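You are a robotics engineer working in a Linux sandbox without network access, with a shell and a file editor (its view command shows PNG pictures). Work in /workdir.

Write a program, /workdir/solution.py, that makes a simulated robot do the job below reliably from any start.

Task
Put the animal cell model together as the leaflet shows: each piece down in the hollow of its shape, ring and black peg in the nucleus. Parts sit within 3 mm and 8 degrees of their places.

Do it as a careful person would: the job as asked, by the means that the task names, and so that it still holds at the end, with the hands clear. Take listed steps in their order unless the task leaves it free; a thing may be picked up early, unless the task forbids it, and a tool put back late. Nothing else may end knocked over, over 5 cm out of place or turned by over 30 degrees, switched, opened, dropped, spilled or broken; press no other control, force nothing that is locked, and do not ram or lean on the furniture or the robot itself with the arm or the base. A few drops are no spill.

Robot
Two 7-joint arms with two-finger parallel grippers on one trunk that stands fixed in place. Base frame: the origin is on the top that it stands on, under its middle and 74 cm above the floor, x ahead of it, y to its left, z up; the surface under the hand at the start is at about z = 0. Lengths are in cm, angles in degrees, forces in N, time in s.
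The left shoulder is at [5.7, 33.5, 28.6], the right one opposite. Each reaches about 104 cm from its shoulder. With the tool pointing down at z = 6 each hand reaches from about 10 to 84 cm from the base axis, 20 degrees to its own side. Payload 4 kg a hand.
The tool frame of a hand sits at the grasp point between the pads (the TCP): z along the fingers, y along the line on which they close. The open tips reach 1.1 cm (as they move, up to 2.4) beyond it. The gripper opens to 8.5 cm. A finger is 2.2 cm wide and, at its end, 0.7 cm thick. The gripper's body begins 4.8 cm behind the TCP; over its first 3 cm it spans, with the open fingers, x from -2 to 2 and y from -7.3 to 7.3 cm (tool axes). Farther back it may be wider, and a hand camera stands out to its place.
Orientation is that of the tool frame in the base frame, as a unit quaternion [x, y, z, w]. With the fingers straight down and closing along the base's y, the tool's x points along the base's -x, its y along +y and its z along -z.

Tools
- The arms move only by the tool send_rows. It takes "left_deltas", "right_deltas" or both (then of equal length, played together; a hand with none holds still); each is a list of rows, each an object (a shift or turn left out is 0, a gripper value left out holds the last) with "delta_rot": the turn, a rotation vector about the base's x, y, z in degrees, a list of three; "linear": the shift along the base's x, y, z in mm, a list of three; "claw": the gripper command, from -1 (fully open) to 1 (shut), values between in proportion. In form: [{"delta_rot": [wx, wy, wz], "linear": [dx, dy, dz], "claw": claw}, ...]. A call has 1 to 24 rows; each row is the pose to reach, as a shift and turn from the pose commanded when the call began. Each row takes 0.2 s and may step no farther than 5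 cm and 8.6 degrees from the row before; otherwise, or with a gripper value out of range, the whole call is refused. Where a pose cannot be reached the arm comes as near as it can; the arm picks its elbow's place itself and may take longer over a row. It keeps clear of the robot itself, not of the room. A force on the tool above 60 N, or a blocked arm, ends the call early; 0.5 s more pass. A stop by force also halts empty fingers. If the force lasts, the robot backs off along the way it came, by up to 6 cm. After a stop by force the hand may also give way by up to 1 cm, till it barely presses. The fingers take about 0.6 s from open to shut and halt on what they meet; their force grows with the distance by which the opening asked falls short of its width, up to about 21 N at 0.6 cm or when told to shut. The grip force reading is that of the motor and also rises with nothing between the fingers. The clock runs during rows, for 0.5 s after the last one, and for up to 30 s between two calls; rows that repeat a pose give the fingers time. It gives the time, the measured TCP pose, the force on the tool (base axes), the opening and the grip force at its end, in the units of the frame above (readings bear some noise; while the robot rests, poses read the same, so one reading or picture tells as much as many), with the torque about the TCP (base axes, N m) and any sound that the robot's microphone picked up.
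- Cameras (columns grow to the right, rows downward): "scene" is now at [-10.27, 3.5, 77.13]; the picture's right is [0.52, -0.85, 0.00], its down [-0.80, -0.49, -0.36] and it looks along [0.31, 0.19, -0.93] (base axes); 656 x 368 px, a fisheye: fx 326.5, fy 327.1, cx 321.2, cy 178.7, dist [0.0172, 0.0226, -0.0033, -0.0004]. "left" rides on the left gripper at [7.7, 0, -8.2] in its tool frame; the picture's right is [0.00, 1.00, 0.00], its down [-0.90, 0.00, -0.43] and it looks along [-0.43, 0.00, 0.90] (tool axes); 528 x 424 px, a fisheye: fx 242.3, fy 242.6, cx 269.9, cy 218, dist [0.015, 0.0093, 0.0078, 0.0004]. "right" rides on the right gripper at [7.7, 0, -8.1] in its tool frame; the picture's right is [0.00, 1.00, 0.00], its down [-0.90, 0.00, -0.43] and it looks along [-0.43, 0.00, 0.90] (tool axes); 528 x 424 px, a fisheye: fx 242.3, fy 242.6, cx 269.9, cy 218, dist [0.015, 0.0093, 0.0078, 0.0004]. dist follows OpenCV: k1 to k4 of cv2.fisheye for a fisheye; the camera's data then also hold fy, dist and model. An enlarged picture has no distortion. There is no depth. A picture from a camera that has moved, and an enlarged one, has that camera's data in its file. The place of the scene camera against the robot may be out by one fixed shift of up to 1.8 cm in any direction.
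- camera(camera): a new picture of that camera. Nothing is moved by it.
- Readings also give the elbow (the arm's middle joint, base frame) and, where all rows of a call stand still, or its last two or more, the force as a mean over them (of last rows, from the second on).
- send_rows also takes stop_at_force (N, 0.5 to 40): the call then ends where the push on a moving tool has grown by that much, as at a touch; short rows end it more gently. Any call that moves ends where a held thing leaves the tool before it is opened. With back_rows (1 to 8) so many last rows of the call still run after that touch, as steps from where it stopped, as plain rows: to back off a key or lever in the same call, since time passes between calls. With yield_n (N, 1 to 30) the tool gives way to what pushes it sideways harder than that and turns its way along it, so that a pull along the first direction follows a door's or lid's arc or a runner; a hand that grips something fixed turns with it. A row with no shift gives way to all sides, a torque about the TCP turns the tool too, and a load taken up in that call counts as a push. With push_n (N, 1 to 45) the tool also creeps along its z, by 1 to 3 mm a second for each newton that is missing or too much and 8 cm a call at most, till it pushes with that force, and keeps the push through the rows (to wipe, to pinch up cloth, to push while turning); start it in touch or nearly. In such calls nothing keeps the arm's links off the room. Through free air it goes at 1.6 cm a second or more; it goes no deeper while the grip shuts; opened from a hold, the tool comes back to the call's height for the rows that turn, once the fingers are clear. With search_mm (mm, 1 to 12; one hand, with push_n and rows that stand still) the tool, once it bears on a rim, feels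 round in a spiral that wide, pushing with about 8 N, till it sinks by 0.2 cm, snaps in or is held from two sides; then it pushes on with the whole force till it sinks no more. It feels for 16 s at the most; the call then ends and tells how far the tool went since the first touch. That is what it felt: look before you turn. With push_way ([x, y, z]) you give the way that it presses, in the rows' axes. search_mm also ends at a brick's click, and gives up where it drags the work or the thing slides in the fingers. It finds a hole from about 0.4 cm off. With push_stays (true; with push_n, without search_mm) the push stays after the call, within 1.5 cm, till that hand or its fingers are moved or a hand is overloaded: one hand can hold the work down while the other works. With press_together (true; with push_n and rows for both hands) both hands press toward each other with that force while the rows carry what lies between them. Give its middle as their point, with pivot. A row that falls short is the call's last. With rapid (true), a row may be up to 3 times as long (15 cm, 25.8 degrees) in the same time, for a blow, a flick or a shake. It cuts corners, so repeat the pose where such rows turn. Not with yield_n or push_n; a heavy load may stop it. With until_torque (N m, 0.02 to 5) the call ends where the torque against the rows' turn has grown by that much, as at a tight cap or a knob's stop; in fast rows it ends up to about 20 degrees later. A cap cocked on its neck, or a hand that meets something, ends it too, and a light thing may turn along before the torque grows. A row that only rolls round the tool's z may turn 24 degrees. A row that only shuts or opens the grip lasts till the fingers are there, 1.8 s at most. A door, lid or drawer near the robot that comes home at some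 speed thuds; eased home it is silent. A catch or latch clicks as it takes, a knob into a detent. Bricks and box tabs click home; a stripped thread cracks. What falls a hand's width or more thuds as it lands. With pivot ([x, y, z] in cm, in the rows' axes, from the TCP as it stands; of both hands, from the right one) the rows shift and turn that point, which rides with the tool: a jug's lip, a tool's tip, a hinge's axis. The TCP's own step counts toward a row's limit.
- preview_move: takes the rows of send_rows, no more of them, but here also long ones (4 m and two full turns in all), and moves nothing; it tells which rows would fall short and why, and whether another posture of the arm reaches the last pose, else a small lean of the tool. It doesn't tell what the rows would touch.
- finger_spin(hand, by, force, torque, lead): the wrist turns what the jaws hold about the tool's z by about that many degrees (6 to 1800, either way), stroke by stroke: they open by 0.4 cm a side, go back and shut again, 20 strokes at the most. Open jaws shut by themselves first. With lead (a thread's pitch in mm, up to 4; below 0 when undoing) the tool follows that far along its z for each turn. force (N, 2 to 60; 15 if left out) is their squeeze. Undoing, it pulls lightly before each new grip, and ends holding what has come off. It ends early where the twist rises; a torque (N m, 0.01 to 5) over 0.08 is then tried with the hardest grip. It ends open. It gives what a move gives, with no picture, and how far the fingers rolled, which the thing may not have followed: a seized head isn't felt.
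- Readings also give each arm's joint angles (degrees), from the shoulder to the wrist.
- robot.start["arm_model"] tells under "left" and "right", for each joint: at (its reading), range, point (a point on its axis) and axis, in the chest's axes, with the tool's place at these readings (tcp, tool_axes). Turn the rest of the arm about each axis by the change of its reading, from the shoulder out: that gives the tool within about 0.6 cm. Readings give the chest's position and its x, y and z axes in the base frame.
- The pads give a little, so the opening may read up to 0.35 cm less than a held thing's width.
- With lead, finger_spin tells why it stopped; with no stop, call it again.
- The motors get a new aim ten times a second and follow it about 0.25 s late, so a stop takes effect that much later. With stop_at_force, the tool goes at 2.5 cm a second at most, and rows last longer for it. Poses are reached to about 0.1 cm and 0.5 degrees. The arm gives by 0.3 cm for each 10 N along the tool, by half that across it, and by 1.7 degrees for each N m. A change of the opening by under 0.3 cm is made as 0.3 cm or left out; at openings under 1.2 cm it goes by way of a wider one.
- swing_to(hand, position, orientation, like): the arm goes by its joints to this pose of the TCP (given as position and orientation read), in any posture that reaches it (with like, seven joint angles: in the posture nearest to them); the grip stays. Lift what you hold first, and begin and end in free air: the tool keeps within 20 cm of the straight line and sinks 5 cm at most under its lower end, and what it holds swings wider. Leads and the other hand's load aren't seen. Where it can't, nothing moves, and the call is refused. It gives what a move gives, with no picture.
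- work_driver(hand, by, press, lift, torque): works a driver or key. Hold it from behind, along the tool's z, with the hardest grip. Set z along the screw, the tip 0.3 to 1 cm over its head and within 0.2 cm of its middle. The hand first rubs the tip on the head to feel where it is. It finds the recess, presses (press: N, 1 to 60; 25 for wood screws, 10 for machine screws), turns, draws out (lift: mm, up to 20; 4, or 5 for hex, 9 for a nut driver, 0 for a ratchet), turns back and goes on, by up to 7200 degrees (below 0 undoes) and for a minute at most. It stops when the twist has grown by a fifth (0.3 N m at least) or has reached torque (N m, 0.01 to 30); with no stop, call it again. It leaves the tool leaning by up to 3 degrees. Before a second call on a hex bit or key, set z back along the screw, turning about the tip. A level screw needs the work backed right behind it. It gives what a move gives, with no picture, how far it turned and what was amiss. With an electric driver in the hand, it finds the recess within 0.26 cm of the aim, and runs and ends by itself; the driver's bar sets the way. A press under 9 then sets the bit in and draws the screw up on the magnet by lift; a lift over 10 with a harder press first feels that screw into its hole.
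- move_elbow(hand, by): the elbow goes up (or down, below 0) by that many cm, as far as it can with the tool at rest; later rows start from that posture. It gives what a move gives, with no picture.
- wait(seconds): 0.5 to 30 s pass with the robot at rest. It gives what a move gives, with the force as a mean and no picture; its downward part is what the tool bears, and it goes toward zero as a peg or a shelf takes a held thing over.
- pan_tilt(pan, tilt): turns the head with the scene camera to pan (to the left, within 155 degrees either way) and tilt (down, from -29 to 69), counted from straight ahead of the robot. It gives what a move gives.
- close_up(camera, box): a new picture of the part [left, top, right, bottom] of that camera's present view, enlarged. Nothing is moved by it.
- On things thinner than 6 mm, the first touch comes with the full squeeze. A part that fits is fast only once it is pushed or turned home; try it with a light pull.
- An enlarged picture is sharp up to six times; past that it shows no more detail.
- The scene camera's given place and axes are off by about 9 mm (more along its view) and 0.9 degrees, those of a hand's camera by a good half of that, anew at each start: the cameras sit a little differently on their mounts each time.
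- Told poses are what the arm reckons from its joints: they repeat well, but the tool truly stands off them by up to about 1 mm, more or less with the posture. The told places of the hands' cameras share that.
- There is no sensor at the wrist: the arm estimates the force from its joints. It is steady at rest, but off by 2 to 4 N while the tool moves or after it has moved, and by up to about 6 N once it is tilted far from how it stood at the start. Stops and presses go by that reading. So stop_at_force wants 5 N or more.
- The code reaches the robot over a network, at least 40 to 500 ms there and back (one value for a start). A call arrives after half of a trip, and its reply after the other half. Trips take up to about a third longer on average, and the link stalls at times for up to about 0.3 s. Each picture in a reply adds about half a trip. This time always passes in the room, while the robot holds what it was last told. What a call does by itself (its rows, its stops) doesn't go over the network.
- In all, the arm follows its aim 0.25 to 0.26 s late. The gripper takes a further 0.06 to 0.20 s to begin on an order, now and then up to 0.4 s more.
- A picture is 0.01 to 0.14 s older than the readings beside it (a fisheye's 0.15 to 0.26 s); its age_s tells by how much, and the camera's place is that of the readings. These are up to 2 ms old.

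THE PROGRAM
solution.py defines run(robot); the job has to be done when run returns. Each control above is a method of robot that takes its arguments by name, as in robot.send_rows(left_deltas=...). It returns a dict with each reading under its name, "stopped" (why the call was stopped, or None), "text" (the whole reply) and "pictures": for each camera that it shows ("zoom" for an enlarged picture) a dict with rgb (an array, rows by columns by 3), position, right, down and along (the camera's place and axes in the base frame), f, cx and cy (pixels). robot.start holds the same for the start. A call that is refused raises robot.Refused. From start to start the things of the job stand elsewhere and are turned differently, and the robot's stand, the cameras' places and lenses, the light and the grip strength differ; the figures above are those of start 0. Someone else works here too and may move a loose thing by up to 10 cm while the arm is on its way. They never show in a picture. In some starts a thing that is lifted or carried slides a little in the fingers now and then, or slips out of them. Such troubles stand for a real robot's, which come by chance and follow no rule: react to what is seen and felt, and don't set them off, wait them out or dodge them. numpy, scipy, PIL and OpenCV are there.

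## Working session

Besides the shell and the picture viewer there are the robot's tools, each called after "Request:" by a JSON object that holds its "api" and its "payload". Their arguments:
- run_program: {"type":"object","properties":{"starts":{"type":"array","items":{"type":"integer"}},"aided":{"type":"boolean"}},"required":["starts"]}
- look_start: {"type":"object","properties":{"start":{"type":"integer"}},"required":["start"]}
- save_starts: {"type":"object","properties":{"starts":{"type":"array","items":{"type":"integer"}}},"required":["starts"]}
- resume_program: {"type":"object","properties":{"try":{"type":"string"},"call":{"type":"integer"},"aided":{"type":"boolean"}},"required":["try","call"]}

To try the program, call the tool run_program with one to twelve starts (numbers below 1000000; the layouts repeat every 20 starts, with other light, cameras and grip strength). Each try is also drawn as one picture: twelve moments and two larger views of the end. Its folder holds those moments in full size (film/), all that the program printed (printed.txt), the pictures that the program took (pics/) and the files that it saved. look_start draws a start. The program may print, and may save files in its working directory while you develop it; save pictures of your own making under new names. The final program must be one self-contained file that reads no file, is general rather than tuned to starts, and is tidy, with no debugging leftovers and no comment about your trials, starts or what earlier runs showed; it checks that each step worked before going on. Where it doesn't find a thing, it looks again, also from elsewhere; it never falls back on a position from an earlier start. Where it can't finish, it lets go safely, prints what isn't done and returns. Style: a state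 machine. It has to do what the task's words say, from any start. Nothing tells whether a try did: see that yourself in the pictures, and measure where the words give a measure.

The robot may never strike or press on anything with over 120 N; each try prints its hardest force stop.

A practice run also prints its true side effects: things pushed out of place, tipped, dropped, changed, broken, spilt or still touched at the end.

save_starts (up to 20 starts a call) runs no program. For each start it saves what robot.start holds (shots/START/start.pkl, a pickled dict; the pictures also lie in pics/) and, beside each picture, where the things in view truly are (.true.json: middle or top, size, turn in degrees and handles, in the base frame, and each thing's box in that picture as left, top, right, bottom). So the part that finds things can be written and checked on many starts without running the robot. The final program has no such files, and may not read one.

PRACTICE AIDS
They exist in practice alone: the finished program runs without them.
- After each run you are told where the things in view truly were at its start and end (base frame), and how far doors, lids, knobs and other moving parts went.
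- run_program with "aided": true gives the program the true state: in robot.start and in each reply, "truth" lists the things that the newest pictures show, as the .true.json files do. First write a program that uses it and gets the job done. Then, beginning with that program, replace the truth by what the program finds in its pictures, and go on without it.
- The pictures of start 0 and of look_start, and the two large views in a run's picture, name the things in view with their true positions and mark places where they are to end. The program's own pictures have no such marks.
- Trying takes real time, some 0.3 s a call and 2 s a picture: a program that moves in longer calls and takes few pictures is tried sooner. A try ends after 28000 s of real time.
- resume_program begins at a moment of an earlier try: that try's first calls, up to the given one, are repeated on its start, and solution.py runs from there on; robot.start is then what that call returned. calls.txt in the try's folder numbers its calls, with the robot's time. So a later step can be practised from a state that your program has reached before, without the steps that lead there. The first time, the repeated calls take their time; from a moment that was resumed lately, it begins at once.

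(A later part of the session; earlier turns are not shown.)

```bash
cd /workdir && cat src/d_pieces.py src/f_scene.py
```

```text
# ---------------------------------------------------------------------------------------------
# Finding the pieces
# ---------------------------------------------------------------------------------------------

@dataclass(eq=False)
class Blob:
    """A patch in a view that has the colour and about the size of a kind of piece.

    whole: neither the hand nor the picture's border cuts it. weight: how much it looks like the piece.
    """
    kind: Kind
    view: View
    contour: np.ndarray
    whole: bool
    weight: float = 1.0

    @property
    def middle(self):
        return (self.contour.min(0) + self.contour.max(0)) / 2

    def misses(self, point):
        """How far from a point the line of sight to the blob passes."""
        return float(np.linalg.norm(np.cross(self.view.rays(self.middle), point - self.view.eye)))


def patch_mask(view, kind):
    """The pixels of a kind's colour, with its marks filled in and thin things left out."""
    if kind not in view.patches:
        mask = (view.likeness(kind) > 0.5).astype(np.uint8)
        mask = cv2.morphologyEx(mask, cv2.MORPH_CLOSE, disc((0.3 if kind.marked else 0.08) * view.middle_scale))
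        if kind.marked:
            cv2.fillPoly(mask, [contour for contour in cv2.findContours(mask, cv2.RETR_EXTERNAL, cv2.CHAIN_APPROX_SIMPLE)[0]
                                if cv2.contourArea(contour) < 60 * view.middle_scale ** 2], 1)
        view.patches[kind] = view.thick(mask, 0.35)
    return view.patches[kind]


def credibility(view, kind, area):
    """How far an area of a kind's colour can be trusted not to be the floor, a hollow or another piece's shade."""
    hue, saturation, value = view.hsv
    inside, around = area > 0, (view.grown(area, 0.8) > area) & view.open_area
    if not around.any():
        return 0.0
    trust = ramp(np.mean((hue[around] < 50) & (saturation[around] > 0.4) & ~view.cream[around]), 0.8, 0.2)
    if kind is MITOCHONDRION:
        trust *= ramp(np.percentile(saturation[inside], 80), 0.52, 0.64)
    elif kind is VACUOLE:
        trust *= ramp(np.percentile(saturation[inside], 80), 0.15, 0.08)
    elif kind is RING:
        trust *= ramp(np.percentile(value[inside], 80) / np.median(value), 0.6, 0.85)
    elif kind is PEG:
        trust *= 0.2 + 0.8 * ramp(np.mean((view.greenness[around] < -0.04) & (hue[around] > 240)), 0.4, 0.15)
        trust *= ramp(np.median(view.greenness[inside]), -0.025, -0.055)
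    return trust * view.likeness(kind)[inside].mean()


def credible_patches(view, kind, masked):
    """The pixels that seem to show a piece of this kind, whole or in part, apart from the masked ones."""
    count, parts = cv2.connectedComponents(patch_mask(view, kind) & ~masked)
    return np.isin(parts, [k for k in range(1, count) if credibility(view, kind, (parts == k).astype(np.uint8)) > 0.15])


def blobs_in(view, kind, masked):
    """The blobs of a kind in a view, apart from the masked pixels."""
    mask = view.thick(patch_mask(view, kind) & ~masked, 0.35)
    solid, blobs = kind.solid, []
    face = cv2.contourArea(solid.outline.points.astype(np.float32))
    inner = cv2.erode(view.open_area.astype(np.uint8), disc(5), borderValue=0)
    for contour in cv2.findContours(mask, cv2.RETR_EXTERNAL, cv2.CHAIN_APPROX_NONE)[0]:
        blob = Blob(kind, view, contour[:, 0].astype(float), inner[contour[:, 0, 1], contour[:, 0, 0]].all())
        point = view.on_level(blob.middle, 2.5)
        facing = unit(point - view.eye) @ view.pose[:3, 2]
        area = cv2.contourArea(contour) * facing / view.scale(point) ** 2
        length = max(cv2.minAreaRect(contour)[1]) * facing / view.scale(point)
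        least = min(face, 2 * solid.height)
        if 0.4 * least < area < 1.4 * face + 2.5 * solid.radius * solid.height and length < 2.6 * solid.radius:
            filled = cv2.fillPoly(np.zeros_like(mask), [contour], 1)
            width = 2 * cv2.distanceTransform(filled, cv2.DIST_L2, 3).max() / view.scale(point)
            size = min(area / face, 1) * ramp(width / solid.thickness, 0.5, 0.85)
            blob.weight = credibility(view, kind, filled) * size * (1 if blob.whole else 0.4) + 0.01
            blobs.append(blob)
    return blobs


def meeting_point(blobs):
    """The point nearest to the lines of sight to these blobs, and how far they pass from it."""
    rays = [blob.view.rays(blob.middle) for blob in blobs]
    across = [np.eye(3) - np.outer(ray, ray) for ray in rays]
    level = 0.002 * np.outer(Z_AXIS, Z_AXIS)
    point = np.linalg.solve(sum(across) + level, sum(a @ blob.view.eye for a, blob in zip(across, blobs)) + level @ (0, 0, 2))
    return point, max(np.linalg.norm(a @ (point - blob.view.eye)) for a, blob in zip(across, blobs))


@lru_cache(maxsize=None)
def postures(kind):
    """Orientations all round, and for each its sort: 0 upright, 1 upside down, 2 on a side, 3 askew."""
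    span = 360 / kind.symmetry if kind.symmetry else 1
    ups, sorts = [Z_AXIS, -Z_AXIS], [0, 1]
    for up in kind.solid.rests[np.degrees(np.arctan2(*kind.solid.rests[:, 1::-1].T)) % 360 < span]:
        if all(angle_between(up, other) > 12 for other in ups):
            ups.append(up)
            sorts.append(2)
    for lean in range(15, 180, 15):
        for bearing in np.linspace(0, span, int(span * np.sin(np.radians(lean)) / 20) + 1, endpoint=False):
            ups.append(turn(Z_AXIS, bearing) @ turn(Y_AXIS, lean) @ Z_AXIS)
            sorts.append(3)
    yaws = np.array([turn(Z_AXIS, yaw) for yaw in range(0, 360, 12)])
    return np.vstack([yaws @ shortest_turn(up, Z_AXIS) for up in ups]), np.repeat(sorts, len(yaws))


def likely_poses(blobs):
    """Rough poses whose silhouettes reach as far in each direction as the blobs do."""
    kind, ways = blobs[0].kind, oval(1, 1, 20)
    centre = meeting_point(blobs)[0]
    turns, sorts = postures(kind)
    hull = kind.solid.hull[::len(kind.solid.hull) // 130 + 1].astype(np.float32)
    points = hull @ turns.transpose(0, 2, 1).astype(np.float32) + centre
    misses, motions = [], []
    for blob in blobs:
        view, scale = blob.view, blob.view.scale(centre)
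        reach = (view.project(points).astype(np.float32) @ ways.T.astype(np.float32)).max(1)
        misses.append(((blob.contour @ ways.T).max(0) - reach) / scale)
        motions.append(image_motion(view, np.tile(centre, (len(ways), 1)), ways, centre)[:, :3] / scale)
    misses, motion = np.hstack(misses), np.vstack(motions)
    shifts = np.linalg.solve(motion.T @ motion + 0.05 * np.eye(3), motion.T @ misses.T).T
    cost = np.abs(misses - shifts @ motion.T).mean(1)
    chosen = []
    for sort, count in ((0, 3), (1, 3), (2, 4), (3, 5)):
        order = np.flatnonzero((sorts == sort) & (cost < 1.6 * cost.min() + (0.25 if sort == 0 else 0.05)))
        picked = []
        for k in order[np.argsort(cost[order])][:120]:
            pose = make_pose(turns[k], centre + shifts[k])
            if len(picked) < count and all(turn_between(kind, pose, other) > 25 for other in chosen + picked):
                picked.append(pose)
        chosen += picked
    return chosen


def turn_between(kind, a, b):
    """The angle between two poses of a piece, apart from the turns under which it stays the same."""
    if not kind.symmetry:
        angle = angle_between(a[:3, 2], b[:3, 2])
        return min(angle, 180 - angle) if kind.reversible else angle
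    relative = a[:3, :3].T @ b[:3, :3]
    spins = np.arange(kind.symmetry) * 2 * np.pi / kind.symmetry
    trace = (relative[0, 0] + relative[1, 1]) * np.cos(spins) + (relative[1, 0] - relative[0, 1]) * np.sin(spins)
    return float(np.degrees(np.arccos(np.clip((trace.max() + relative[2, 2] - 1) / 2, -1, 1))))


def piece_edges(view, kind, pose, reach, solids):
    """How far (cm) the edges found lie from those of the piece at this pose, their motion and strength.

    Also tells which of them are silhouette.
    """
    solid = kind.solid
    index, outer = solid.edges_from(apply(inverse(pose), view.eye), creases=reach < 0.1)
    points = apply(pose, solid.points[index])
    seen = view.shows(points, 4, 0.15)
    seen[seen] = ~hidden(view, points[seen], solids)
    index, outer, points = index[seen], outer[seen], points[seen]
    if not len(index):
        return np.zeros(0), np.zeros((0, 6)), np.zeros(0), np.zeros(0, bool)
    pixels, scale = view.project(points), view.scale(pose[:3, 3])
    normals = unit(view.project(points + 0.01 * solid.tangents[index] @ pose[:3, :3].T) - pixels)[:, ::-1] * (1, -1)
    outward = view.project(points + 0.01 * (solid.face_a + solid.face_b)[index] @ pose[:3, :3].T) - pixels
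    normals *= np.where((normals * outward).sum(1) < 0, -1, 1)[:, None]
    span = int(reach * scale) + 2
    change = np.gradient(profiles(view.logarithm, pixels, normals, span + 4), axis=1)[:, 4:-4]
    change = np.linalg.norm(change - change.mean(2, keepdims=True) * np.where(outer, 0.6, 0)[:, None, None], axis=2)
    likeness = profiles(view.likeness(kind), pixels, normals, span + 4)
    drop = np.clip(likeness[:, :-8] - likeness[:, 8:], 0, 1)
    strength = change * np.where(outer[:, None], (0.25 + 0.75 * drop) * (1 - 0.8 * likeness[:, 8:]), 0.5)
    nearness = np.exp(-0.5 * (np.arange(-span, span + 1) / span) ** 2)
    rough = (strength * nearness).argmax(1)
    peak = peak_of(change, np.abs(np.arange(2 * span + 1) - rough[:, None]) <= 1)
    weight = np.minimum(strength[np.arange(len(rough)), rough] / 0.012, 1) * (np.abs(rough - span) < span)
    return (peak - span) / scale, image_motion(view, points, normals, pose[:3, 3]) / scale, weight, outer


def refine_piece(views, kind, pose, solids=(), reaches=(0.4, 0.25, 0.15, 0.08, 0.06), expected=None,
                 axes=np.eye(3), leeway=(3, 3, 3, 40, 40, 40)):
    """Fits a piece to its edges. leeway: how far it may be from the expected pose, in cm and degrees about axes."""
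    expected = pose if expected is None else expected
    frame, stiffness = np.kron(np.eye(2), axes), stiffness_of(leeway)
    for reach in reaches:
        offsets, motion, weights, outer = (np.concatenate(part) for part in
                                           zip(*(piece_edges(view, kind, pose, reach, solids) for view in views)))
        step = frame @ robust_step(motion @ frame, offsets, max(reach, 0.07), stiffness,
                                   difference(expected, pose) @ frame, weights * np.where(outer, 1, 0.4))
        pose = nudged(pose, step)
    if outer.sum() < 8:
        return Fit(pose, 0.0, 0)
    agreement = weights * np.exp(-((offsets - motion @ step) / 0.05) ** 2)
    return Fit(pose, float(np.average(agreement, weights=np.where(outer, 1, 0.25))), int(outer.sum()))


def refine_held(view, kind, pose, solids):
    """Fits a piece in the fingers, where it may have slid or swivelled."""
    tool = view.tool
    refine = partial(refine_piece, [view], kind, solids=solids, axes=tool[:3, :3])
    fit = refine(pose, reaches=(0.2, 0.12, 0.08, 0.06), leeway=(0.1, 0.1, 0.1, 1, 4, 1.5))
    if fit.quality > 0.75:
        return fit
    pads = tool @ make_pose(position=(0, 0, Gripper.reach(view.opening) - Gripper.PAD_HALF_WIDTH))
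    starts = [shifted(pads @ make_pose(turn(Y_AXIS, swivel)) @ inverse(pads) @ pose, (0, 0, -slide))
              for swivel in (0, -12, 12, -26, 26) for slide in (-0.4, 0, 0.4, 0.9)]
    others = [refine(start, reaches=(0.3, 0.2, 0.12, 0.08, 0.06), leeway=(0.4, 0.1, 0.4, 1, 10, 1.5)) for start in starts]
    return max([fit] + others, key=lambda other: other.quality + 0.06 * (other is fit)
               - 0.06 * np.linalg.norm(other.pose[:3, 3] - pose[:3, 3]))


def shows_top(views, kind, pose, solids=()):
    """Whether the marks agree that the piece's top is where the pose has it; None if no end is in view."""
    outline, votes = kind.solid.outline, []
    face = (np.argwhere(outline.table[::2, ::2] < -0.3)[:, ::-1] * 2 * Outline.CELL + outline.origin)
    face = face[::len(face) // 500 + 1]
    for view in views:
        facing = unit(view.eye - pose[:3, 3]) @ pose[:3, 2]
        points = apply(pose, at_height(face, np.sign(facing) * kind.solid.height / 2))
        points = points[view.shows(points) & ~hidden(view, points, solids)]
        if abs(facing) > 0.35 and len(points) > 0.7 * len(face):
            palest, usual = np.percentile(sample(np.ascontiguousarray(view.hsv[1]), view.project(points)), (1.5, 85))
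            votes.append(abs(facing) * (1 if (palest < 0.62 * usual) == (facing > 0) else -1))
    return sum(votes) > 0 if votes else None


def fit_piece(blobs, solids=()):
    """The best fit of the piece that these blobs show, in whatever way it lies."""
    kind, views = blobs[0].kind, [blob.view for blob in blobs]
    rough = [refine_piece(views, kind, pose, solids, (0.45, 0.3, 0.2, 0.12)) for pose in likely_poses(blobs)]
    best, best_score = None, -np.inf
    for fit in rough:
        if fit.quality < 0.6 * max(other.quality for other in rough):
            continue
        fit = refine_piece(views, kind, fit.pose, solids, (0.15, 0.08, 0.06))
        score = fit.quality + 0.04 * (lean_of(fit.pose) < 25)
        for blob in blobs:
            beyond = cv2.distanceTransform(1 - blob.view.cover(kind.solid, fit.pose), cv2.DIST_L2, 3)
            score -= 0.5 * np.mean(sample(beyond, blob.contour) > 0.15 * blob.view.middle_scale) / len(blobs)
        if kind.marked:
            score += {True: 0.1, None: 0, False: -0.15}[shows_top(views, kind, fit.pose, solids)]
        if score > best_score:
            best, best_score = fit, score
    if kind.reversible and best.pose[2, 2] < 0:
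        best.pose = best.pose @ make_pose(turn(X_AXIS, 180))
    if lean_of(best.pose) < 9:
        upright = make_pose(shortest_turn(best.pose[:3, 2], Z_AXIS) @ best.pose[:3, :3], best.pose[:3, 3])
        fit = refine_piece(views, kind, upright, solids, (0.15, 0.08, 0.06), leeway=(3, 3, 3, 0.1, 0.1, 40))
        if fit.quality > best.quality - 0.05:
            return fit
    return best


# ---------------------------------------------------------------------------------------------
# What is known of the table
# ---------------------------------------------------------------------------------------------

@dataclass(frozen=True)
class Slot:
    """The place of one piece in the model."""
    kind: Kind
    index: int

    @property
    def sunk(self):
        """How deep the piece stands in it."""
        return self.kind.host.solid.bore[1] if self.kind.host else Body.TOP - Body.FLOOR

    @property
    def pose(self):
        """The piece's pose in the body's frame."""
        if self.kind.host:
            host, solid = Slot(self.kind.host, 0), self.kind.host.solid
            return shifted(host.pose, (0, 0, solid.height / 2 - self.sunk + self.kind.solid.height / 2))
        x, y, yaw = self.kind.hollows[self.index]
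        return flat_pose(x, y, Body.FLOOR + self.kind.solid.height / 2, yaw)


SLOTS = [Slot(kind, index) for kind in LEAFLET_ORDER for index in range(kind.count)]


class Ground:
    """A map of the table: where the boards lie, and how high the loose pieces stand."""
    CELL, CORNER, SHAPE = 0.25, np.array([-4.0, -76.0]), (640, 330)
    LEVELS = (1.0, 1.7, 2.4, 3.1, 3.7)
    TABLE, BOARD, PIECE, OWN = 1, 2, 3, 4

    def __init__(self):
        self.places = np.dstack(np.meshgrid(*(np.arange(n) for n in self.SHAPE[::-1]))) * self.CELL + self.CORNER
        self.surface = np.zeros(self.SHAPE, np.uint8)
        self.tops = np.zeros(self.SHAPE, np.float32)
        self.seen = np.zeros(self.SHAPE, bool)
        self.floor = self.height = np.full(self.SHAPE, BOARD_TOP, np.float32)

    def labels(self, view, masked, kinds, own):
        """For each pixel what it shows, or 0; and the same for the bare ground alone."""
        hue, saturation, _ = view.hsv
        pieces = np.max([credible_patches(view, kind, masked) for kind in kinds], 0)
        bare = np.select([(view.greenness > 0.075) & (hue > 70) & (hue < 180),
                          (view.greenness < 0.055) & (saturation < 0.2)], [self.TABLE, self.BOARD]).astype(np.uint8)
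        bare = cv2.medianBlur(bare, 5)
        labels = np.where(pieces, self.PIECE, bare).astype(np.uint8)
        if own:
            labels[view.grown(view.cover(*own), 0.25) > 0] = self.OWN
        free = view.open_area & (masked == 0)
        return labels * free, bare * (free & (view.grown((labels > self.BOARD).astype(np.uint8), 0.4) == 0))

    def update(self, views, masks, kinds, own=None):
        """Takes in what the views show together.

        kinds: those that may lie about. own: the solid and pose of a piece that is left out.
        """
        def read(view, image, z):
            pixels = view.project(np.dstack([self.places, np.full(self.SHAPE, z)]).astype(np.float32))
            return cv2.remap(image, pixels.astype(np.float32), None, cv2.INTER_NEAREST)

        labels, bare = zip(*(self.labels(view, masked, kinds, own) for view, masked in zip(views, masks)))
        for view, image in zip(views, bare):
            surface = read(view, image, BOARD_TOP / 2)
            self.surface = np.where(surface > 0, surface, self.surface)
        for level in self.LEVELS:
            shown = np.array([read(view, image, level) for view, image in zip(views, labels)])
            empty = ((shown == self.TABLE) | (shown == self.BOARD)).any(0)
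            if level == self.LEVELS[0]:
                standing = (shown == self.PIECE).any(0)
                self.tops[shown.any(0)] = 0
                self.seen |= shown.any(0)
            standing &= ~empty
            self.tops[standing] = level + 0.4
        self.tops *= ndimage.binary_opening(self.tops > 0, np.ones((2, 2)))
        grey = cv2.morphologyEx((self.surface == self.BOARD).astype(np.uint8), cv2.MORPH_OPEN, disc(5))
        boards = np.zeros(self.SHAPE, np.uint8)
        for contour in cv2.findContours(grey, cv2.RETR_EXTERNAL, cv2.CHAIN_APPROX_SIMPLE)[0]:
            if cv2.contourArea(contour) * self.CELL ** 2 > 60:
                cv2.fillConvexPoly(boards, cv2.boxPoints(cv2.minAreaRect(contour)).round().astype(np.int32), 1)
        self.floor = cv2.medianBlur(boards & (self.surface != self.TABLE), 5).astype(np.float32) * BOARD_TOP
        self.height = cv2.dilate(np.maximum(self.floor, self.tops), np.ones((3, 3), np.uint8))

    def cells(self, points):
        index = ((points[..., :2] - self.CORNER) / self.CELL + 0.5).astype(int)
        return np.clip(index[..., 1], 0, self.SHAPE[0] - 1), np.clip(index[..., 0], 0, self.SHAPE[1] - 1)

    def distance(self, points):
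        return points[..., 2] - self.height[self.cells(points)]


@dataclass(eq=False)
class Sighting:
    """Where a loose piece seems to be, and how likely that is."""
    kind: Kind
    point: np.ndarray
    weight: float


class Scene:
    """The body, the leaflet, the seated and the loose pieces, and the robot's own stand."""
    ABOVE_PIECES = 7.8

    def __init__(self, shoulders):
        self.body = self.leaflet = None
        self.seated = {}
        self.sightings = []
        self.ground = Ground()
        self.posts = [(0, 0, 6.5, 100)] + [(x, y, 5.5, z + 7) for x, y, z in shoulders]

    @property
    def travel_level(self):
        return self.ABOVE_PIECES if self.leaflet is not None else Leaflet.HEIGHT + 1

    def vacant(self, kind):
        return [slot for slot in SLOTS if slot.kind is kind and slot not in self.seated]

    @property
    def loose_kinds(self):
        return [kind for kind in LEAFLET_ORDER if self.vacant(kind)]

    def solids(self, apart_from=None):
        """The body and the seated pieces, as (solid, pose)."""
        return [(BODY, self.body)] + [(slot.kind.solid, self.body @ pose)
                                      for slot, pose in self.seated.items() if slot != apart_from]

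    def from_fixtures(self, points):
        """The room that points have from the leaflet and from the robot's posts."""
        room = np.min([np.maximum(np.hypot(points[..., 0] - x, points[..., 1] - y) - radius, points[..., 2] - top)
                       for x, y, radius, top in self.posts], 0)
        if self.leaflet is None:
            return room
        margin = np.minimum(points[..., 2] / 12, 1.5)
        return np.minimum(room, Leaflet.distance(apply(inverse(self.leaflet), points)) - margin)

    def headroom(self, points):
        """The room that points have in travel, where they stay above all pieces."""
        return np.minimum(points[..., 2] - self.travel_level + 0.1, self.from_fixtures(points))

    def clearance(self, points):
        """The room that points have down among the pieces."""
        room = np.minimum(self.ground.distance(points), self.from_fixtures(points))
        low = points[:, 2] < 8.5
        for solid, pose in self.solids():
            near = low & (np.linalg.norm(points - pose[:3, 3], axis=1) < solid.radius + 1)
            if near.any():
                distance = solid.distance(apply(inverse(pose), points[near])) - (0 if solid is BODY else 0.05)
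                room[near] = np.minimum(room[near], distance)
        return room

    def body_cover(self, view):
        rim = BODY.plate.middles + (Body.RIM + 0.15) * BODY.plate.normals
        return view.hull_of(apply(self.body, np.vstack([at_height(rim, 0), at_height(rim, Body.TOP)])))

    def fixtures_cover(self, view):
        """The pixels that show the leaflet or the robot's posts."""
        across, up = np.meshgrid(np.linspace(-21.3, 21.3, 12), np.linspace(0, 31, 9))
        area = view.hull_of(apply(self.leaflet, Leaflet.on_face(across.ravel(), up.ravel())))
        for x, y, radius, top in self.posts:
            area |= view.hull_of(np.vstack([at_height(oval(radius - 1, radius - 1, 16) + (x, y), z)
                                            for z in np.linspace(0, min(top, 50), 10)]))
        return area

    def seated_covers(self, view):
        """For each seated piece in the view, its kind and the pixels that show it."""
        places = [(slot.kind, self.body @ pose) for slot, pose in self.seated.items()]
        return [(kind, view.grown(view.cover(kind.solid, place), 0.25)) for kind, place in places
                if view.shows(place[None, :3, 3], -kind.solid.radius * view.middle_scale)[0]]

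    def blobs(self, view, kinds):
        """The blobs of loose pieces of these kinds."""
        fixtures, seated, blobs = self.fixtures_cover(view), self.seated_covers(view), []
        inside = view.hull_of(apply(self.body, at_height(BODY.plate.middles - 0.3 * BODY.plate.normals, Body.TOP)))
        wall = self.body_cover(view) & ~inside & (view.hsv[1] < 0.72)
        for kind in kinds:
            masks = [fixtures] + [area for other, area in seated if other is kind or kind is VACUOLE]
            masks += [wall] * (kind in (CENTROSOME, MITOCHONDRION))
            blobs += blobs_in(view, kind, np.max(masks, 0))
        return blobs

    def map_ground(self, views, own=None):
        masks = [np.max([self.fixtures_cover(view), self.body_cover(view)]
                        + [area for _, area in self.seated_covers(view)], 0) for view in views]
        self.ground.update(views, masks, self.loose_kinds, own)

    def notice(self, view):
        """Notes the loose pieces that a view shows."""
        for blob in self.blobs(view, self.loose_kinds):
            point = view.on_level(blob.middle, 2.0)
            if BODY.plate.distance(apply(inverse(self.body), point)) < 0:
                point = view.on_level(blob.middle, Body.TOP + 1)
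            self.remember(blob.kind, point, blob.weight)

    def remember(self, kind, point, weight):
        for known in self.sightings:
            if known.kind is kind and np.linalg.norm(known.point[:2] - point[:2]) < 2.0:
                known.point = (known.weight * known.point + weight * point) / (known.weight + weight)
                known.weight += weight
                return
        self.sightings.append(Sighting(kind, point, weight))

    def forget(self, kind, pose):
        """Drops the sightings that belong to a piece at this pose."""
        def belongs(sighting):
            gap = kind.solid.distance(apply(inverse(pose), np.r_[sighting.point[:2], pose[2, 3]]))
            return gap < (2.0 if sighting.kind is kind else 0.3)

        self.sightings = [sighting for sighting in self.sightings if not belongs(sighting)]

    def is_in(self, slot, pose):
        """Whether a piece at this pose sits in this slot."""
        place = self.body @ slot.pose
        offset = pose[:3, 3] - place[:3, 3]
        return bool(np.linalg.norm(offset[:2]) < (0.36 if slot.kind.host else 0.28) and abs(offset[2]) < 0.3
                    and turn_between(slot.kind, pose, place) < 7.5)

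    def seat(self, slot, pose):
        local = inverse(self.body) @ pose
        self.seated[slot] = shifted(slot.pose, np.r_[np.clip(local[:2, 3] - slot.pose[:2, 3], -0.2, 0.2), 0])
        self.forget(slot.kind, pose)

    def allows(self, solid, pose):
        """Whether a piece can be at this pose without standing in the table, the body or a seated piece."""
        points = apply(pose, solid.surface)
        depths = [other.distance(apply(inverse(place), points)).min() for other, place in self.solids()]
        return min(depths + [points[:, 2].min()]) > -0.55

    def fit_body(self, views, solids=()):
        """Fits the body afresh to views from near."""
        return refine_body(views, self.body, self.solids()[1:] + list(solids), (0.6, 0.35, 0.2, 0.1),
                           (0.5, 0.5, 0.1, 0.001, 0.001, 1))

    def free_ground(self):
        """For each cell of the ground how much room there is round it; none at the edges of the boards."""
        ground = self.ground
        places = np.dstack([ground.places, np.full(ground.SHAPE, 0.5)])
        taken = (ground.tops > 0) | ~ground.seen | (self.from_fixtures(places) < 3)
        taken |= BODY.plate.distance(apply(inverse(self.body), places)) < 1
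        edge = cv2.morphologyEx(ground.floor, cv2.MORPH_GRADIENT, disc(3)) > 0
        room, flat = (ndimage.distance_transform_edt(~area) * ground.CELL for area in (taken, edge))
        return room * (flat > 0.8)
```

```bash
cd /workdir && cat src/a_geom.py src/b_model.py
```

```text
"""Assemble the animal cell model in the order of its leaflet.

Lengths are in cm. A pose is a 4 x 4 matrix in the base frame unless its name says otherwise.
"""
from collections import Counter
from dataclasses import dataclass, field
from enum import Enum, auto
from functools import cached_property, lru_cache, partial

import cv2
import numpy as np
from scipy import ndimage
from scipy.interpolate import CubicSpline
from scipy.optimize import least_squares
from scipy.spatial.transform import Rotation

# ---------------------------------------------------------------------------------------------
# Rigid motions
# ---------------------------------------------------------------------------------------------

X_AXIS, Y_AXIS, Z_AXIS = np.eye(3)


def unit(v):
    v = np.asarray(v, float)
    return v / np.maximum(np.linalg.norm(v, axis=-1, keepdims=True), 1e-12)


def turn(axis, degrees):
    return cv2.Rodrigues(unit(axis) * np.radians(degrees))[0]


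def rotation_vector(matrix):
    return cv2.Rodrigues(np.ascontiguousarray(matrix))[0].ravel()


def angle_between(a, b):
    return float(np.degrees(np.arccos(np.clip(unit(a) @ unit(b), -1, 1))))


def shortest_turn(a, b):
    """The rotation that takes direction a to direction b."""
    axis = np.cross(a, b)
    if np.linalg.norm(axis) < 1e-9:
        axis = np.cross(a, X_AXIS if abs(a[0]) < 0.9 else Y_AXIS)
    return turn(axis, angle_between(a, b))


def make_pose(rotation=np.eye(3), position=(0, 0, 0)):
    pose = np.eye(4)
    pose[:3, :3], pose[:3, 3] = rotation, position
    return pose


def flat_pose(x, y, z, yaw):
    return make_pose(turn(Z_AXIS, yaw), (x, y, z))


def inverse(pose):
    return make_pose(pose[:3, :3].T, -pose[:3, :3].T @ pose[:3, 3])


def apply(pose, points):
    return np.asarray(points) @ pose[:3, :3].T + pose[:3, 3]


def shifted(pose, shift):
    return make_pose(pose[:3, :3], pose[:3, 3] + shift)


def nudged(pose, step):
    """The pose shifted by step[:3] and turned about its own origin by step[3:] (radians)."""
    return make_pose(cv2.Rodrigues(np.array(step[3:], float))[0] @ pose[:3, :3], pose[:3, 3] + step[:3])


def difference(pose, origin):
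    """The step with which nudged() takes origin to pose."""
    return np.r_[pose[:3, 3] - origin[:3, 3], rotation_vector(pose[:3, :3] @ origin[:3, :3].T)]


def yaw_of(pose):
    return float(np.degrees(np.arctan2(pose[1, 0], pose[0, 0])))


def lean_of(pose):
    return angle_between(pose[:3, 2], Z_AXIS)


def wrapped(degrees):
    return (degrees + 180) % 360 - 180


def at_height(points, z):
    return np.c_[points, np.broadcast_to(z, len(points))]


# ---------------------------------------------------------------------------------------------
# Outlines and solids
# ---------------------------------------------------------------------------------------------

def oval(a, b, count=48):
    t = np.linspace(0, 2 * np.pi, count, endpoint=False)
    return np.c_[a * np.cos(t), b * np.sin(t)]


def bent_bar(radius, half_angle, half_width):
    """A bar with round ends along an arc through the origin, about the centre (0, -radius)."""
    half = np.radians(half_angle)
    arc = np.linspace(-half, half, int(radius * half * 5) + 2)
    cap = np.linspace(0, np.pi, 14)[1:-1]
    way = lambda t: np.c_[np.sin(t), np.cos(t)]
    parts = [(radius + half_width) * way(arc),
             radius * way(arc[-1:]) + half_width * way(half + cap),
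             (radius - half_width) * way(arc[::-1]),
             radius * way(arc[:1]) + half_width * way(np.pi - half + cap)]
    return np.vstack(parts)[::-1] - (0, radius)


def mirrored(half):
    """Completes an anticlockwise outline from its half at positive x."""
    half = np.array(half, float)
    return np.vstack([half, (half[half[:, 0] > 0] * (-1, 1))[::-1]])


class Outline:
    """An anticlockwise polygon, cut into short sides, with a table of signed distances."""
    CELL = 0.025
    BORDER = 1.0

    def __init__(self, corners, side=0.25):
        corners = np.array(corners, float)
        self.points = np.vstack([
            np.linspace(a, b, int(np.ceil(np.linalg.norm(b - a) / side)), endpoint=False)
            for a, b in zip(corners, np.roll(corners, -1, 0))])
        following = np.roll(self.points, -1, 0)
        self.middles = (self.points + following) / 2
        self.tangents = unit(following - self.points)
        self.normals = self.tangents[:, ::-1] * (1, -1)
        self.origin = corners.min(0) - self.BORDER
        size = ((corners.max(0) + self.BORDER - self.origin) / self.CELL).astype(int) + 1
        inside = np.zeros(size[::-1], np.uint8)
        cv2.fillPoly(inside, [np.round((corners - self.origin) / self.CELL * 16).astype(np.int32)], 1, shift=4)
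        inward = cv2.distanceTransform(inside, cv2.DIST_L2, cv2.DIST_MASK_PRECISE)
        outward = cv2.distanceTransform(1 - inside, cv2.DIST_L2, cv2.DIST_MASK_PRECISE)
        self.table = np.where(inside > 0, 1 - inward, outward) * self.CELL

    def distance(self, points):
        cells = (points[..., :2] - self.origin) / self.CELL
        nearest = np.clip(cells, 0, np.array(self.table.shape[::-1]) - 1)
        index = (nearest + 0.5).astype(int)
        beyond = np.linalg.norm(cells - nearest, axis=-1) * self.CELL
        return self.table[index[..., 1], index[..., 0]] + 0.7 * beyond


class Prism:
    """A piece's solid: an outline drawn up along z and chamfered, with the origin at half height.

    A bore is given by the radius of its lip and by its depth.
    """
    FOOT_CHAMFER = 0.12

    def __init__(self, corners, height, chamfer, bore=None):
        self.outline = outline = Outline(corners)
        self.height, self.chamfer, self.bore = height, chamfer, bore
        half, foot = height / 2, self.FOOT_CHAMFER
        self.radius = float(np.hypot(np.linalg.norm(outline.points, axis=1).max(), half))
        self.thickness = min(height, -2 * float(outline.table.min()))
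        levels = [(foot, -half), (0, foot - half), (0, half - chamfer), (chamfer, half)]
        wall, up = at_height(outline.normals, 0), np.tile(Z_AXIS, (len(outline.normals), 1))
        faces = [-up, unit(wall - up), wall, unit(wall + up), up]
        edges, hull = [], []
        for k, (inset, z) in enumerate(levels):
            ring = outline.middles - inset * outline.normals
            keep = outline.distance(ring) < 0.03 - inset
            hull.append(at_height(ring if inset else outline.points, z)[keep])
            edges.append([part[keep] for part in (at_height(ring, z), at_height(outline.tangents, 0),
                                                  faces[k], faces[k + 1])])
        for z in np.arange(0.3 - half, half - chamfer - 0.05, 0.25):
            edges.append([at_height(outline.points, z), up, np.roll(wall, 1, 0), wall])
        if bore:
            way = oval(1, 1, 28)
            out, along = at_height(way, 0), at_height(way[:, ::-1] * (-1, 1), 0)
            ends = (1, -1) if bore[1] >= height else (1,)
            for end in ends:
                face = np.tile(end * Z_AXIS, (len(way), 1))
                edges.append([at_height(way * bore[0], end * half), along, face, unit(face - out)])
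        self.hull = np.vstack(hull)
        self.points, self.tangents, self.face_a, self.face_b = (np.vstack(part) for part in zip(*edges))
        self.sharp = (self.face_a * self.face_b).sum(1) < 0.8
        self.surface = np.vstack([self.hull[::2], at_height(outline.points[::2], 0)])

    def distance(self, points):
        """Roughly the signed distance of points, given in the piece's frame, from its surface."""
        side, z, half = self.outline.distance(points), points[..., 2], self.height / 2
        end = np.abs(z) - half
        bevel = (side + end + np.where(z > 0, self.chamfer, self.FOOT_CHAMFER)) * 0.707
        result = np.maximum(np.maximum(side, end), bevel)
        if self.bore:
            radial = self.bore[0] - 0.08 - np.linalg.norm(points[..., :2], axis=-1)
            floor = z - (half - self.bore[1]) if self.bore[1] < self.height else np.inf
            result = np.maximum(result, np.minimum(radial, floor))
        return result

    def edges_from(self, eye, creases=True):
        """The edges that an eye (in the piece's frame) sees: indices, and which are silhouette."""
        sight = unit(eye - self.points)
        a, b = (sight * self.face_a).sum(1), (sight * self.face_b).sum(1)
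        contour = a * b < 0
        crease = creases & self.sharp & (a > 0.15) & (b > 0.15)
        index = np.flatnonzero(contour | crease)
        steps = np.arange(0.25, 2 * self.radius, 0.35)[:, None]
        rays = sight[index, None] * steps
        seen = self.distance(self.points[index, None] + rays).min(1) > -0.04
        free = self.distance(self.points[index, None] - rays).min(1) > -0.04
        silhouette = contour[index] & free
        keep = seen & (silhouette | creases)
        return index[keep], silhouette[keep]

    def height_of_middle(self, up):
        """How high the centre of mass is when the piece lies on its side with this direction up."""
        middle = np.argwhere(self.outline.table < 0).mean(0)[::-1] * Outline.CELL + self.outline.origin
        return ((middle - self.outline.points) @ up[..., :2].T).max(0)

    @cached_property
    def rests(self):
        """The directions, in the piece's frame, that point up when it lies still on one of its sides."""
        ups = at_height(oval(1, 1, 180), 0)
        height = self.height_of_middle(ups)
        return ups[height <= ndimage.minimum_filter1d(height, 15, mode="wrap") + 0.004]

    def lowest(self, pose):
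        return float(apply(pose, self.hull)[:, 2].min())


# ---------------------------------------------------------------------------------------------
# The kit: its pieces, and the body with their hollows
# ---------------------------------------------------------------------------------------------

@dataclass(eq=False)
class Kind:
    """One sort of piece.

    tint: the range of its hue in degrees, and its least saturation at the ends and in the middle of that
    range; none for the black and the white piece.
    symmetry: in how many turns about its axis it fits its hollow (0: in any).
    grips: where to pinch it, as (x, y, direction of closing in degrees); none for round pieces.
    end_grips: more of them, only for turning it over.
    hollows: (x, y, turn in degrees) in the body's frame. host: the kind whose bore takes it instead.
    """
    name: str
    solid: Prism
    tint: tuple
    symmetry: int
    hollows: tuple = ()
    grips: tuple = ()
    end_grips: tuple = ()
    host: "Kind" = None
    marked: bool = False
    reversible: bool = False

    @property
    def count(self):
        return len(self.hollows) or 1


SMOOTH_OUTLINE = [
    (2.35, -1.38), (2.32, -1.1), (2.21, -0.9), (1.72, -0.27), (1.65, -0.06), (1.7, 0.14), (2.23, 0.93),
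    (2.33, 1.18), (2.34, 1.42), (2.22, 1.73), (2.0, 1.93), (1.71, 2.02), (1.46, 2.0), (1.26, 1.9),
    (1.08, 1.73), (0.7, 1.19), (0.46, 1.0), (0.2, 0.93), (-0.5, 1.1), (-1.65, 1.09), (-1.98, 1.0),
    (-2.24, 0.78), (-2.35, 0.4), (-2.26, 0.04), (-2.03, -0.2), (-1.7, -0.31), (-0.59, -0.32),
    (0.01, -0.53), (0.22, -0.69), (1.12, -1.77), (1.38, -1.96), (1.71, -2.02), (2.0, -1.94), (2.24, -1.7)]
GOLGI_OUTLINE = mirrored([
    (0, -1.47), (0.4, -1.5), (0.97, -1.62), (1.2, -1.57), (1.35, -1.46), (1.55, -1.13), (1.82, -0.89),
    (2.02, -0.58), (2.3, -0.34), (2.52, -0.01), (2.79, 0.24), (2.89, 0.5), (2.83, 0.76), (2.68, 0.92),
    (2.07, 1.24), (1.55, 1.41), (0.92, 1.55), (0.35, 1.62)])
CENTROSOME_OUTLINE = [(-1.3, -1.3), (1.3, -1.3), (1.5, -1.1), (1.5, 1.1), (1.3, 1.3), (0.4, 1.3), (0.2, 1.1),
                      (0.2, 0), (-1.3, 0), (-1.5, -0.2), (-1.5, -1.1)]

NUCLEUS = Kind("nucleus", Prism(oval(2.8, 2.8, 64), 2.4, 0.15, bore=(2.19, 0.8)), (252, 300, 0.3, 0.3), 0,
               hollows=((-1.78, 0.57, 0),))
RING = Kind("chromatin ring", Prism(oval(2, 2), 1.9, 0.12, bore=(0.99, 1.9)), (250, 345, 0.075, 0.075), 0,
            host=NUCLEUS, reversible=True)
PEG = Kind("black peg", Prism(oval(0.8, 0.8, 32), 3.2, 0.12), (), 0, host=RING, reversible=True)
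ROUGH = Kind("rough reticulum", Prism(bent_bar(5.6, 54.9, 1.1), 2.6, 0.2), (200, 238, 0.3, 0.3), 1,
             hollows=((-4.63, 5.38, 30.6),), grips=((0, 0, 90), (1.45, -0.19, 75), (-1.45, -0.19, 105)),
             end_grips=((4.35, -2.08, 39), (-4.35, -2.08, 141)), marked=True)
SMOOTH = Kind("smooth reticulum", Prism(SMOOTH_OUTLINE, 2.6, 0.2), (152, 195, 0.3, 0.24), 1,
              hollows=((5.11, 5.32, 0.3),), grips=((-1.6, 0.39, 90), (1.64, 0, 90), (0, 0.2, 171)), marked=True)
GOLGI = Kind("golgi body", Prism(GOLGI_OUTLINE, 2.6, 0.2), (39, 68, 0.5, 0.36), 1,
             hollows=((5.47, -0.94, -99.4),), grips=((0, 0, 90), (0, 0.5, 0)), marked=True)
CENTROSOME = Kind("centrosome", Prism(CENTROSOME_OUTLINE, 2.6, 0.2), (-8, 11, 0.6, 0.36), 1,
                  hollows=((-3.92, -5.82, 15.6),), grips=((0, -0.65, 0), (0.85, 0, 90), (0, 0, 43)), marked=True)
MITOCHONDRION = Kind("mitochondrion", Prism(bent_bar(3.6, 21.3, 0.95), 2.6, 0.2), (12, 30, 0.62, 0.35), 1,
                     hollows=((10.71, 1.74, -64.4), (1.53, -7.7, 185.6), (-11.86, -1.57, 100.7)),
                     grips=((0, 0, 90), (0, -0.25, 0)), marked=True)
LYSOSOME = Kind("lysosome", Prism(oval(1.05, 1.05, 32), 2.6, 0.4), (98, 142, 0.31, 0.31), 0,
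                hollows=((10.69, -3.5, 0), (-9.94, 5.08, 0)))
VACUOLE = Kind("vacuole", Prism(oval(1.875, 1.25), 2.6, 0.2), (), 2,
               hollows=((-8.72, -5.82, -34.2),), grips=((0, 0, 90), (0, 0, 0)))
PEROXISOME = Kind("peroxisome", Prism(oval(1.25, 1.25, 6), 2.6, 0.2), (315, 352, 0.3, 0.3), 6,
                  hollows=((6.91, -6.24, 10.6),), grips=((0, 0, 30), (0, 0, 90), (0, 0, 150)), marked=True)
LEAFLET_ORDER = (NUCLEUS, RING, PEG, ROUGH, SMOOTH, GOLGI, CENTROSOME, MITOCHONDRION, LYSOSOME,
                 VACUOLE, PEROXISOME)

BOARD_TOP = 0.6


class Body:
    """The oval cell body. Its frame has its origin on the table under its middle."""
    TOP, FLOOR = 3.3, 2.4
    LIP, PLAY, RIM = 0.19, 0.11, 0.48
    radius = 16.0
    RADII = [14.45, 13.84, 12.83, 11.95, 11.33, 10.9, 10.58, 10.36, 10.23, 10.2, 10.3, 10.56, 11.0, 11.63,
             12.44, 13.31, 13.99, 14.32, 14.49, 14.7, 14.66, 14.08, 13.13, 12.15, 11.35, 10.79, 10.47, 10.34,
             10.38, 10.56, 10.86, 11.28, 11.83, 12.55, 13.42, 14.23]

    def __init__(self):
        radius = CubicSpline(np.linspace(0, 2 * np.pi, 37), self.RADII + self.RADII[:1], bc_type="periodic")
        t = np.linspace(0, 2 * np.pi, 160, endpoint=False)
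        self.plate = Outline(radius(t)[:, None] * oval(1, 1, len(t)), side=1.0)
        points, outward = [self.plate.middles], [self.plate.normals]
        cell = self.plate.CELL
        grid = np.dstack(np.meshgrid(*(np.arange(n) for n in self.plate.table.shape[::-1])))
        self.hollow_table = np.full(self.plate.table.shape, 1.0, np.float32)
        for kind in LEAFLET_ORDER:
            outline = kind.solid.outline
            for x, y, yaw in kind.hollows:
                rotation = turn(Z_AXIS, yaw)[:2, :2]
                lip = outline.middles + self.LIP * outline.normals
                keep = np.flatnonzero(outline.distance(lip) > self.LIP - 0.03)[::2]
                points.append(lip[keep] @ rotation.T + (x, y))
                outward.append(-outline.normals[keep] @ rotation.T)
                low, high = ((f(points[-1], 0) - self.plate.origin) / cell for f in (np.min, np.max))
                part = np.s_[max(int(low[1]) - 25, 0):int(high[1]) + 25, max(int(low[0]) - 25, 0):int(high[0]) + 25]
                local = (grid[part] * cell + self.plate.origin - (x, y)) @ rotation
                self.hollow_table[part] = np.minimum(self.hollow_table[part], outline.distance(local))
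        self.edge_points = at_height(np.vstack(points), self.TOP)
        self.edge_outward = at_height(np.vstack(outward), 0)
        self.on_lip = np.arange(len(self.edge_points)) >= len(self.plate.middles)

    def from_hollows(self, points):
        """The signed distance from the outlines of the pieces in their places, up to about 0.5 cm."""
        cells = ((points[..., :2] - self.plate.origin) / self.plate.CELL + 0.5).astype(int)
        cells = np.clip(cells, 0, np.array(self.hollow_table.shape[::-1]) - 1)
        return self.hollow_table[cells[..., 1], cells[..., 0]]

    def distance(self, points):
        z = points[..., 2]
        block = np.maximum(self.plate.distance(points) - self.RIM, z - self.TOP)
        return np.maximum(block, np.minimum(self.PLAY - self.from_hollows(points), z - self.FLOOR))


BODY = Body()


class Leaflet:
    """The leaflet on its stand. Its frame: origin at the middle of its front edge, x toward its back."""
    WIDTH, HEIGHT, RUN = 42.0, 26.5, 14.6

    @classmethod
    def on_face(cls, across, up):
        """Points on its face, so far to the left of its middle and up from its front edge."""
        return np.outer(across, Y_AXIS) + np.outer(up, unit((cls.RUN, 0, cls.HEIGHT)))

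    @classmethod
    def distance(cls, points):
        x, y, z = np.moveaxis(points, -1, 0)
        front = (cls.RUN * z - cls.HEIGHT * x) / np.hypot(cls.RUN, cls.HEIGHT)
        return np.maximum.reduce([front, np.abs(y) - cls.WIDTH / 2, z - cls.HEIGHT, x - 20, -x])


def box_points(low, high, spacing):
    """Points on the surface of a box."""
    axes = [np.linspace(a, b, int(np.ceil((b - a) / spacing)) + 1) for a, b in zip(low, high)]
    points = np.stack(np.meshgrid(*axes), -1).reshape(-1, 3)
    return points[(np.isclose(points, low) | np.isclose(points, high)).any(1)]


class Gripper:
    """The hand as boxes in its tool frame, for an opening in cm."""
    FULL = 8.5
    PAD_HALF_WIDTH, PAD_LENGTH = 1.1, 3.75

    @staticmethod
    def reach(opening):
        """How far the finger tips stand beyond the tool's origin."""
        return float(np.sqrt(5.75 ** 2 - (opening / 2 - 0.56) ** 2) - 3.32)

    @classmethod
    def finger_boxes(cls, opening):
        tip, y = cls.reach(opening), opening / 2
        boxes = np.array([
            [(-1.1, y, tip - 3.75), (1.1, y + 0.75, tip)],
            [(-0.7, y, tip - 3.75), (0.7, y + 1.1, tip - 0.62)],
            [(-0.7, y, tip - 3.75), (0.7, y + 1.3, tip - 0.95)],
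            [(-1.4, y, tip - 5.8), (1.4, y + 2.0, tip - 3.3)],
            [(-1.4, y, tip - 5.8), (1.4, y + 3.1, tip - 4.2)],
            [(-2.0, 0.5, -9.5), (2.0, max(6.8, y + 3.1), tip - 5.2)]])
        other = np.sort(boxes * (1, -1, 1), axis=1)
        return np.vstack([boxes, other])

    PALM_BOXES = np.array([
        [(-3.8, -4.3, -14.0), (3.8, 4.3, -6.2)],
        [(-4.7, -4.7, -32.0), (4.7, 4.7, -14.0)],
        [(-6.0, -3.8, -15.0), (-3.0, 3.8, -8.4)],
        [(3.0, -2.4, -14.5), (10.2, 2.4, -8.2)],
        [(3.0, -4.8, -26.0), (8.5, 4.8, -17.0)]])

    HULL = np.vstack([box_points(*box, 4.0) for box in PALM_BOXES]
                     + [box_points((-2, -7.3, -8), (2, 7.3, -1.5), 3.0), box_points((-1.1, -5, -1.5), (1.1, 5, 1.2), 2.5),
                        box_points((-1.1, -2.5, 1.2), (1.1, 2.5, 2.4), 2.5)])

    @classmethod
    @lru_cache(maxsize=None)
    def points(cls, opening):
        """Points on the hand's surface, and how much room each wants beyond that of the pads."""
        spacing = [0.45, 0.8, 0.8, 1.2, 1.2, 2.0] * 2 + [2.0, 3.0, 2.0, 2.0, 3.0]
        room = [0, 0, 0, 0.1, 0.1, 0.3] * 2 + [0.5] * 5
        boxes = np.vstack([cls.finger_boxes(opening), cls.PALM_BOXES])
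        parts = [box_points(*box, step) for box, step in zip(boxes, spacing)]
        return np.vstack(parts), np.repeat(room, [len(part) for part in parts])

    @classmethod
    def hides(cls, eye, points, opening, margin=0.1):
        """Whether the hand stands between an eye and these points, all in the tool frame."""
        boxes = np.vstack([cls.finger_boxes(opening), cls.PALM_BOXES[:1]])
        ray = (points - eye)[:, None, :] + 1e-9
        a, b = (boxes[:, 0] - margin - eye) / ray, (boxes[:, 1] + margin - eye) / ray
        enter, leave = np.minimum(a, b).max(2), np.maximum(a, b).min(2)
        return ((enter < leave) & (enter < 1) & (leave > 0)).any(1)
```

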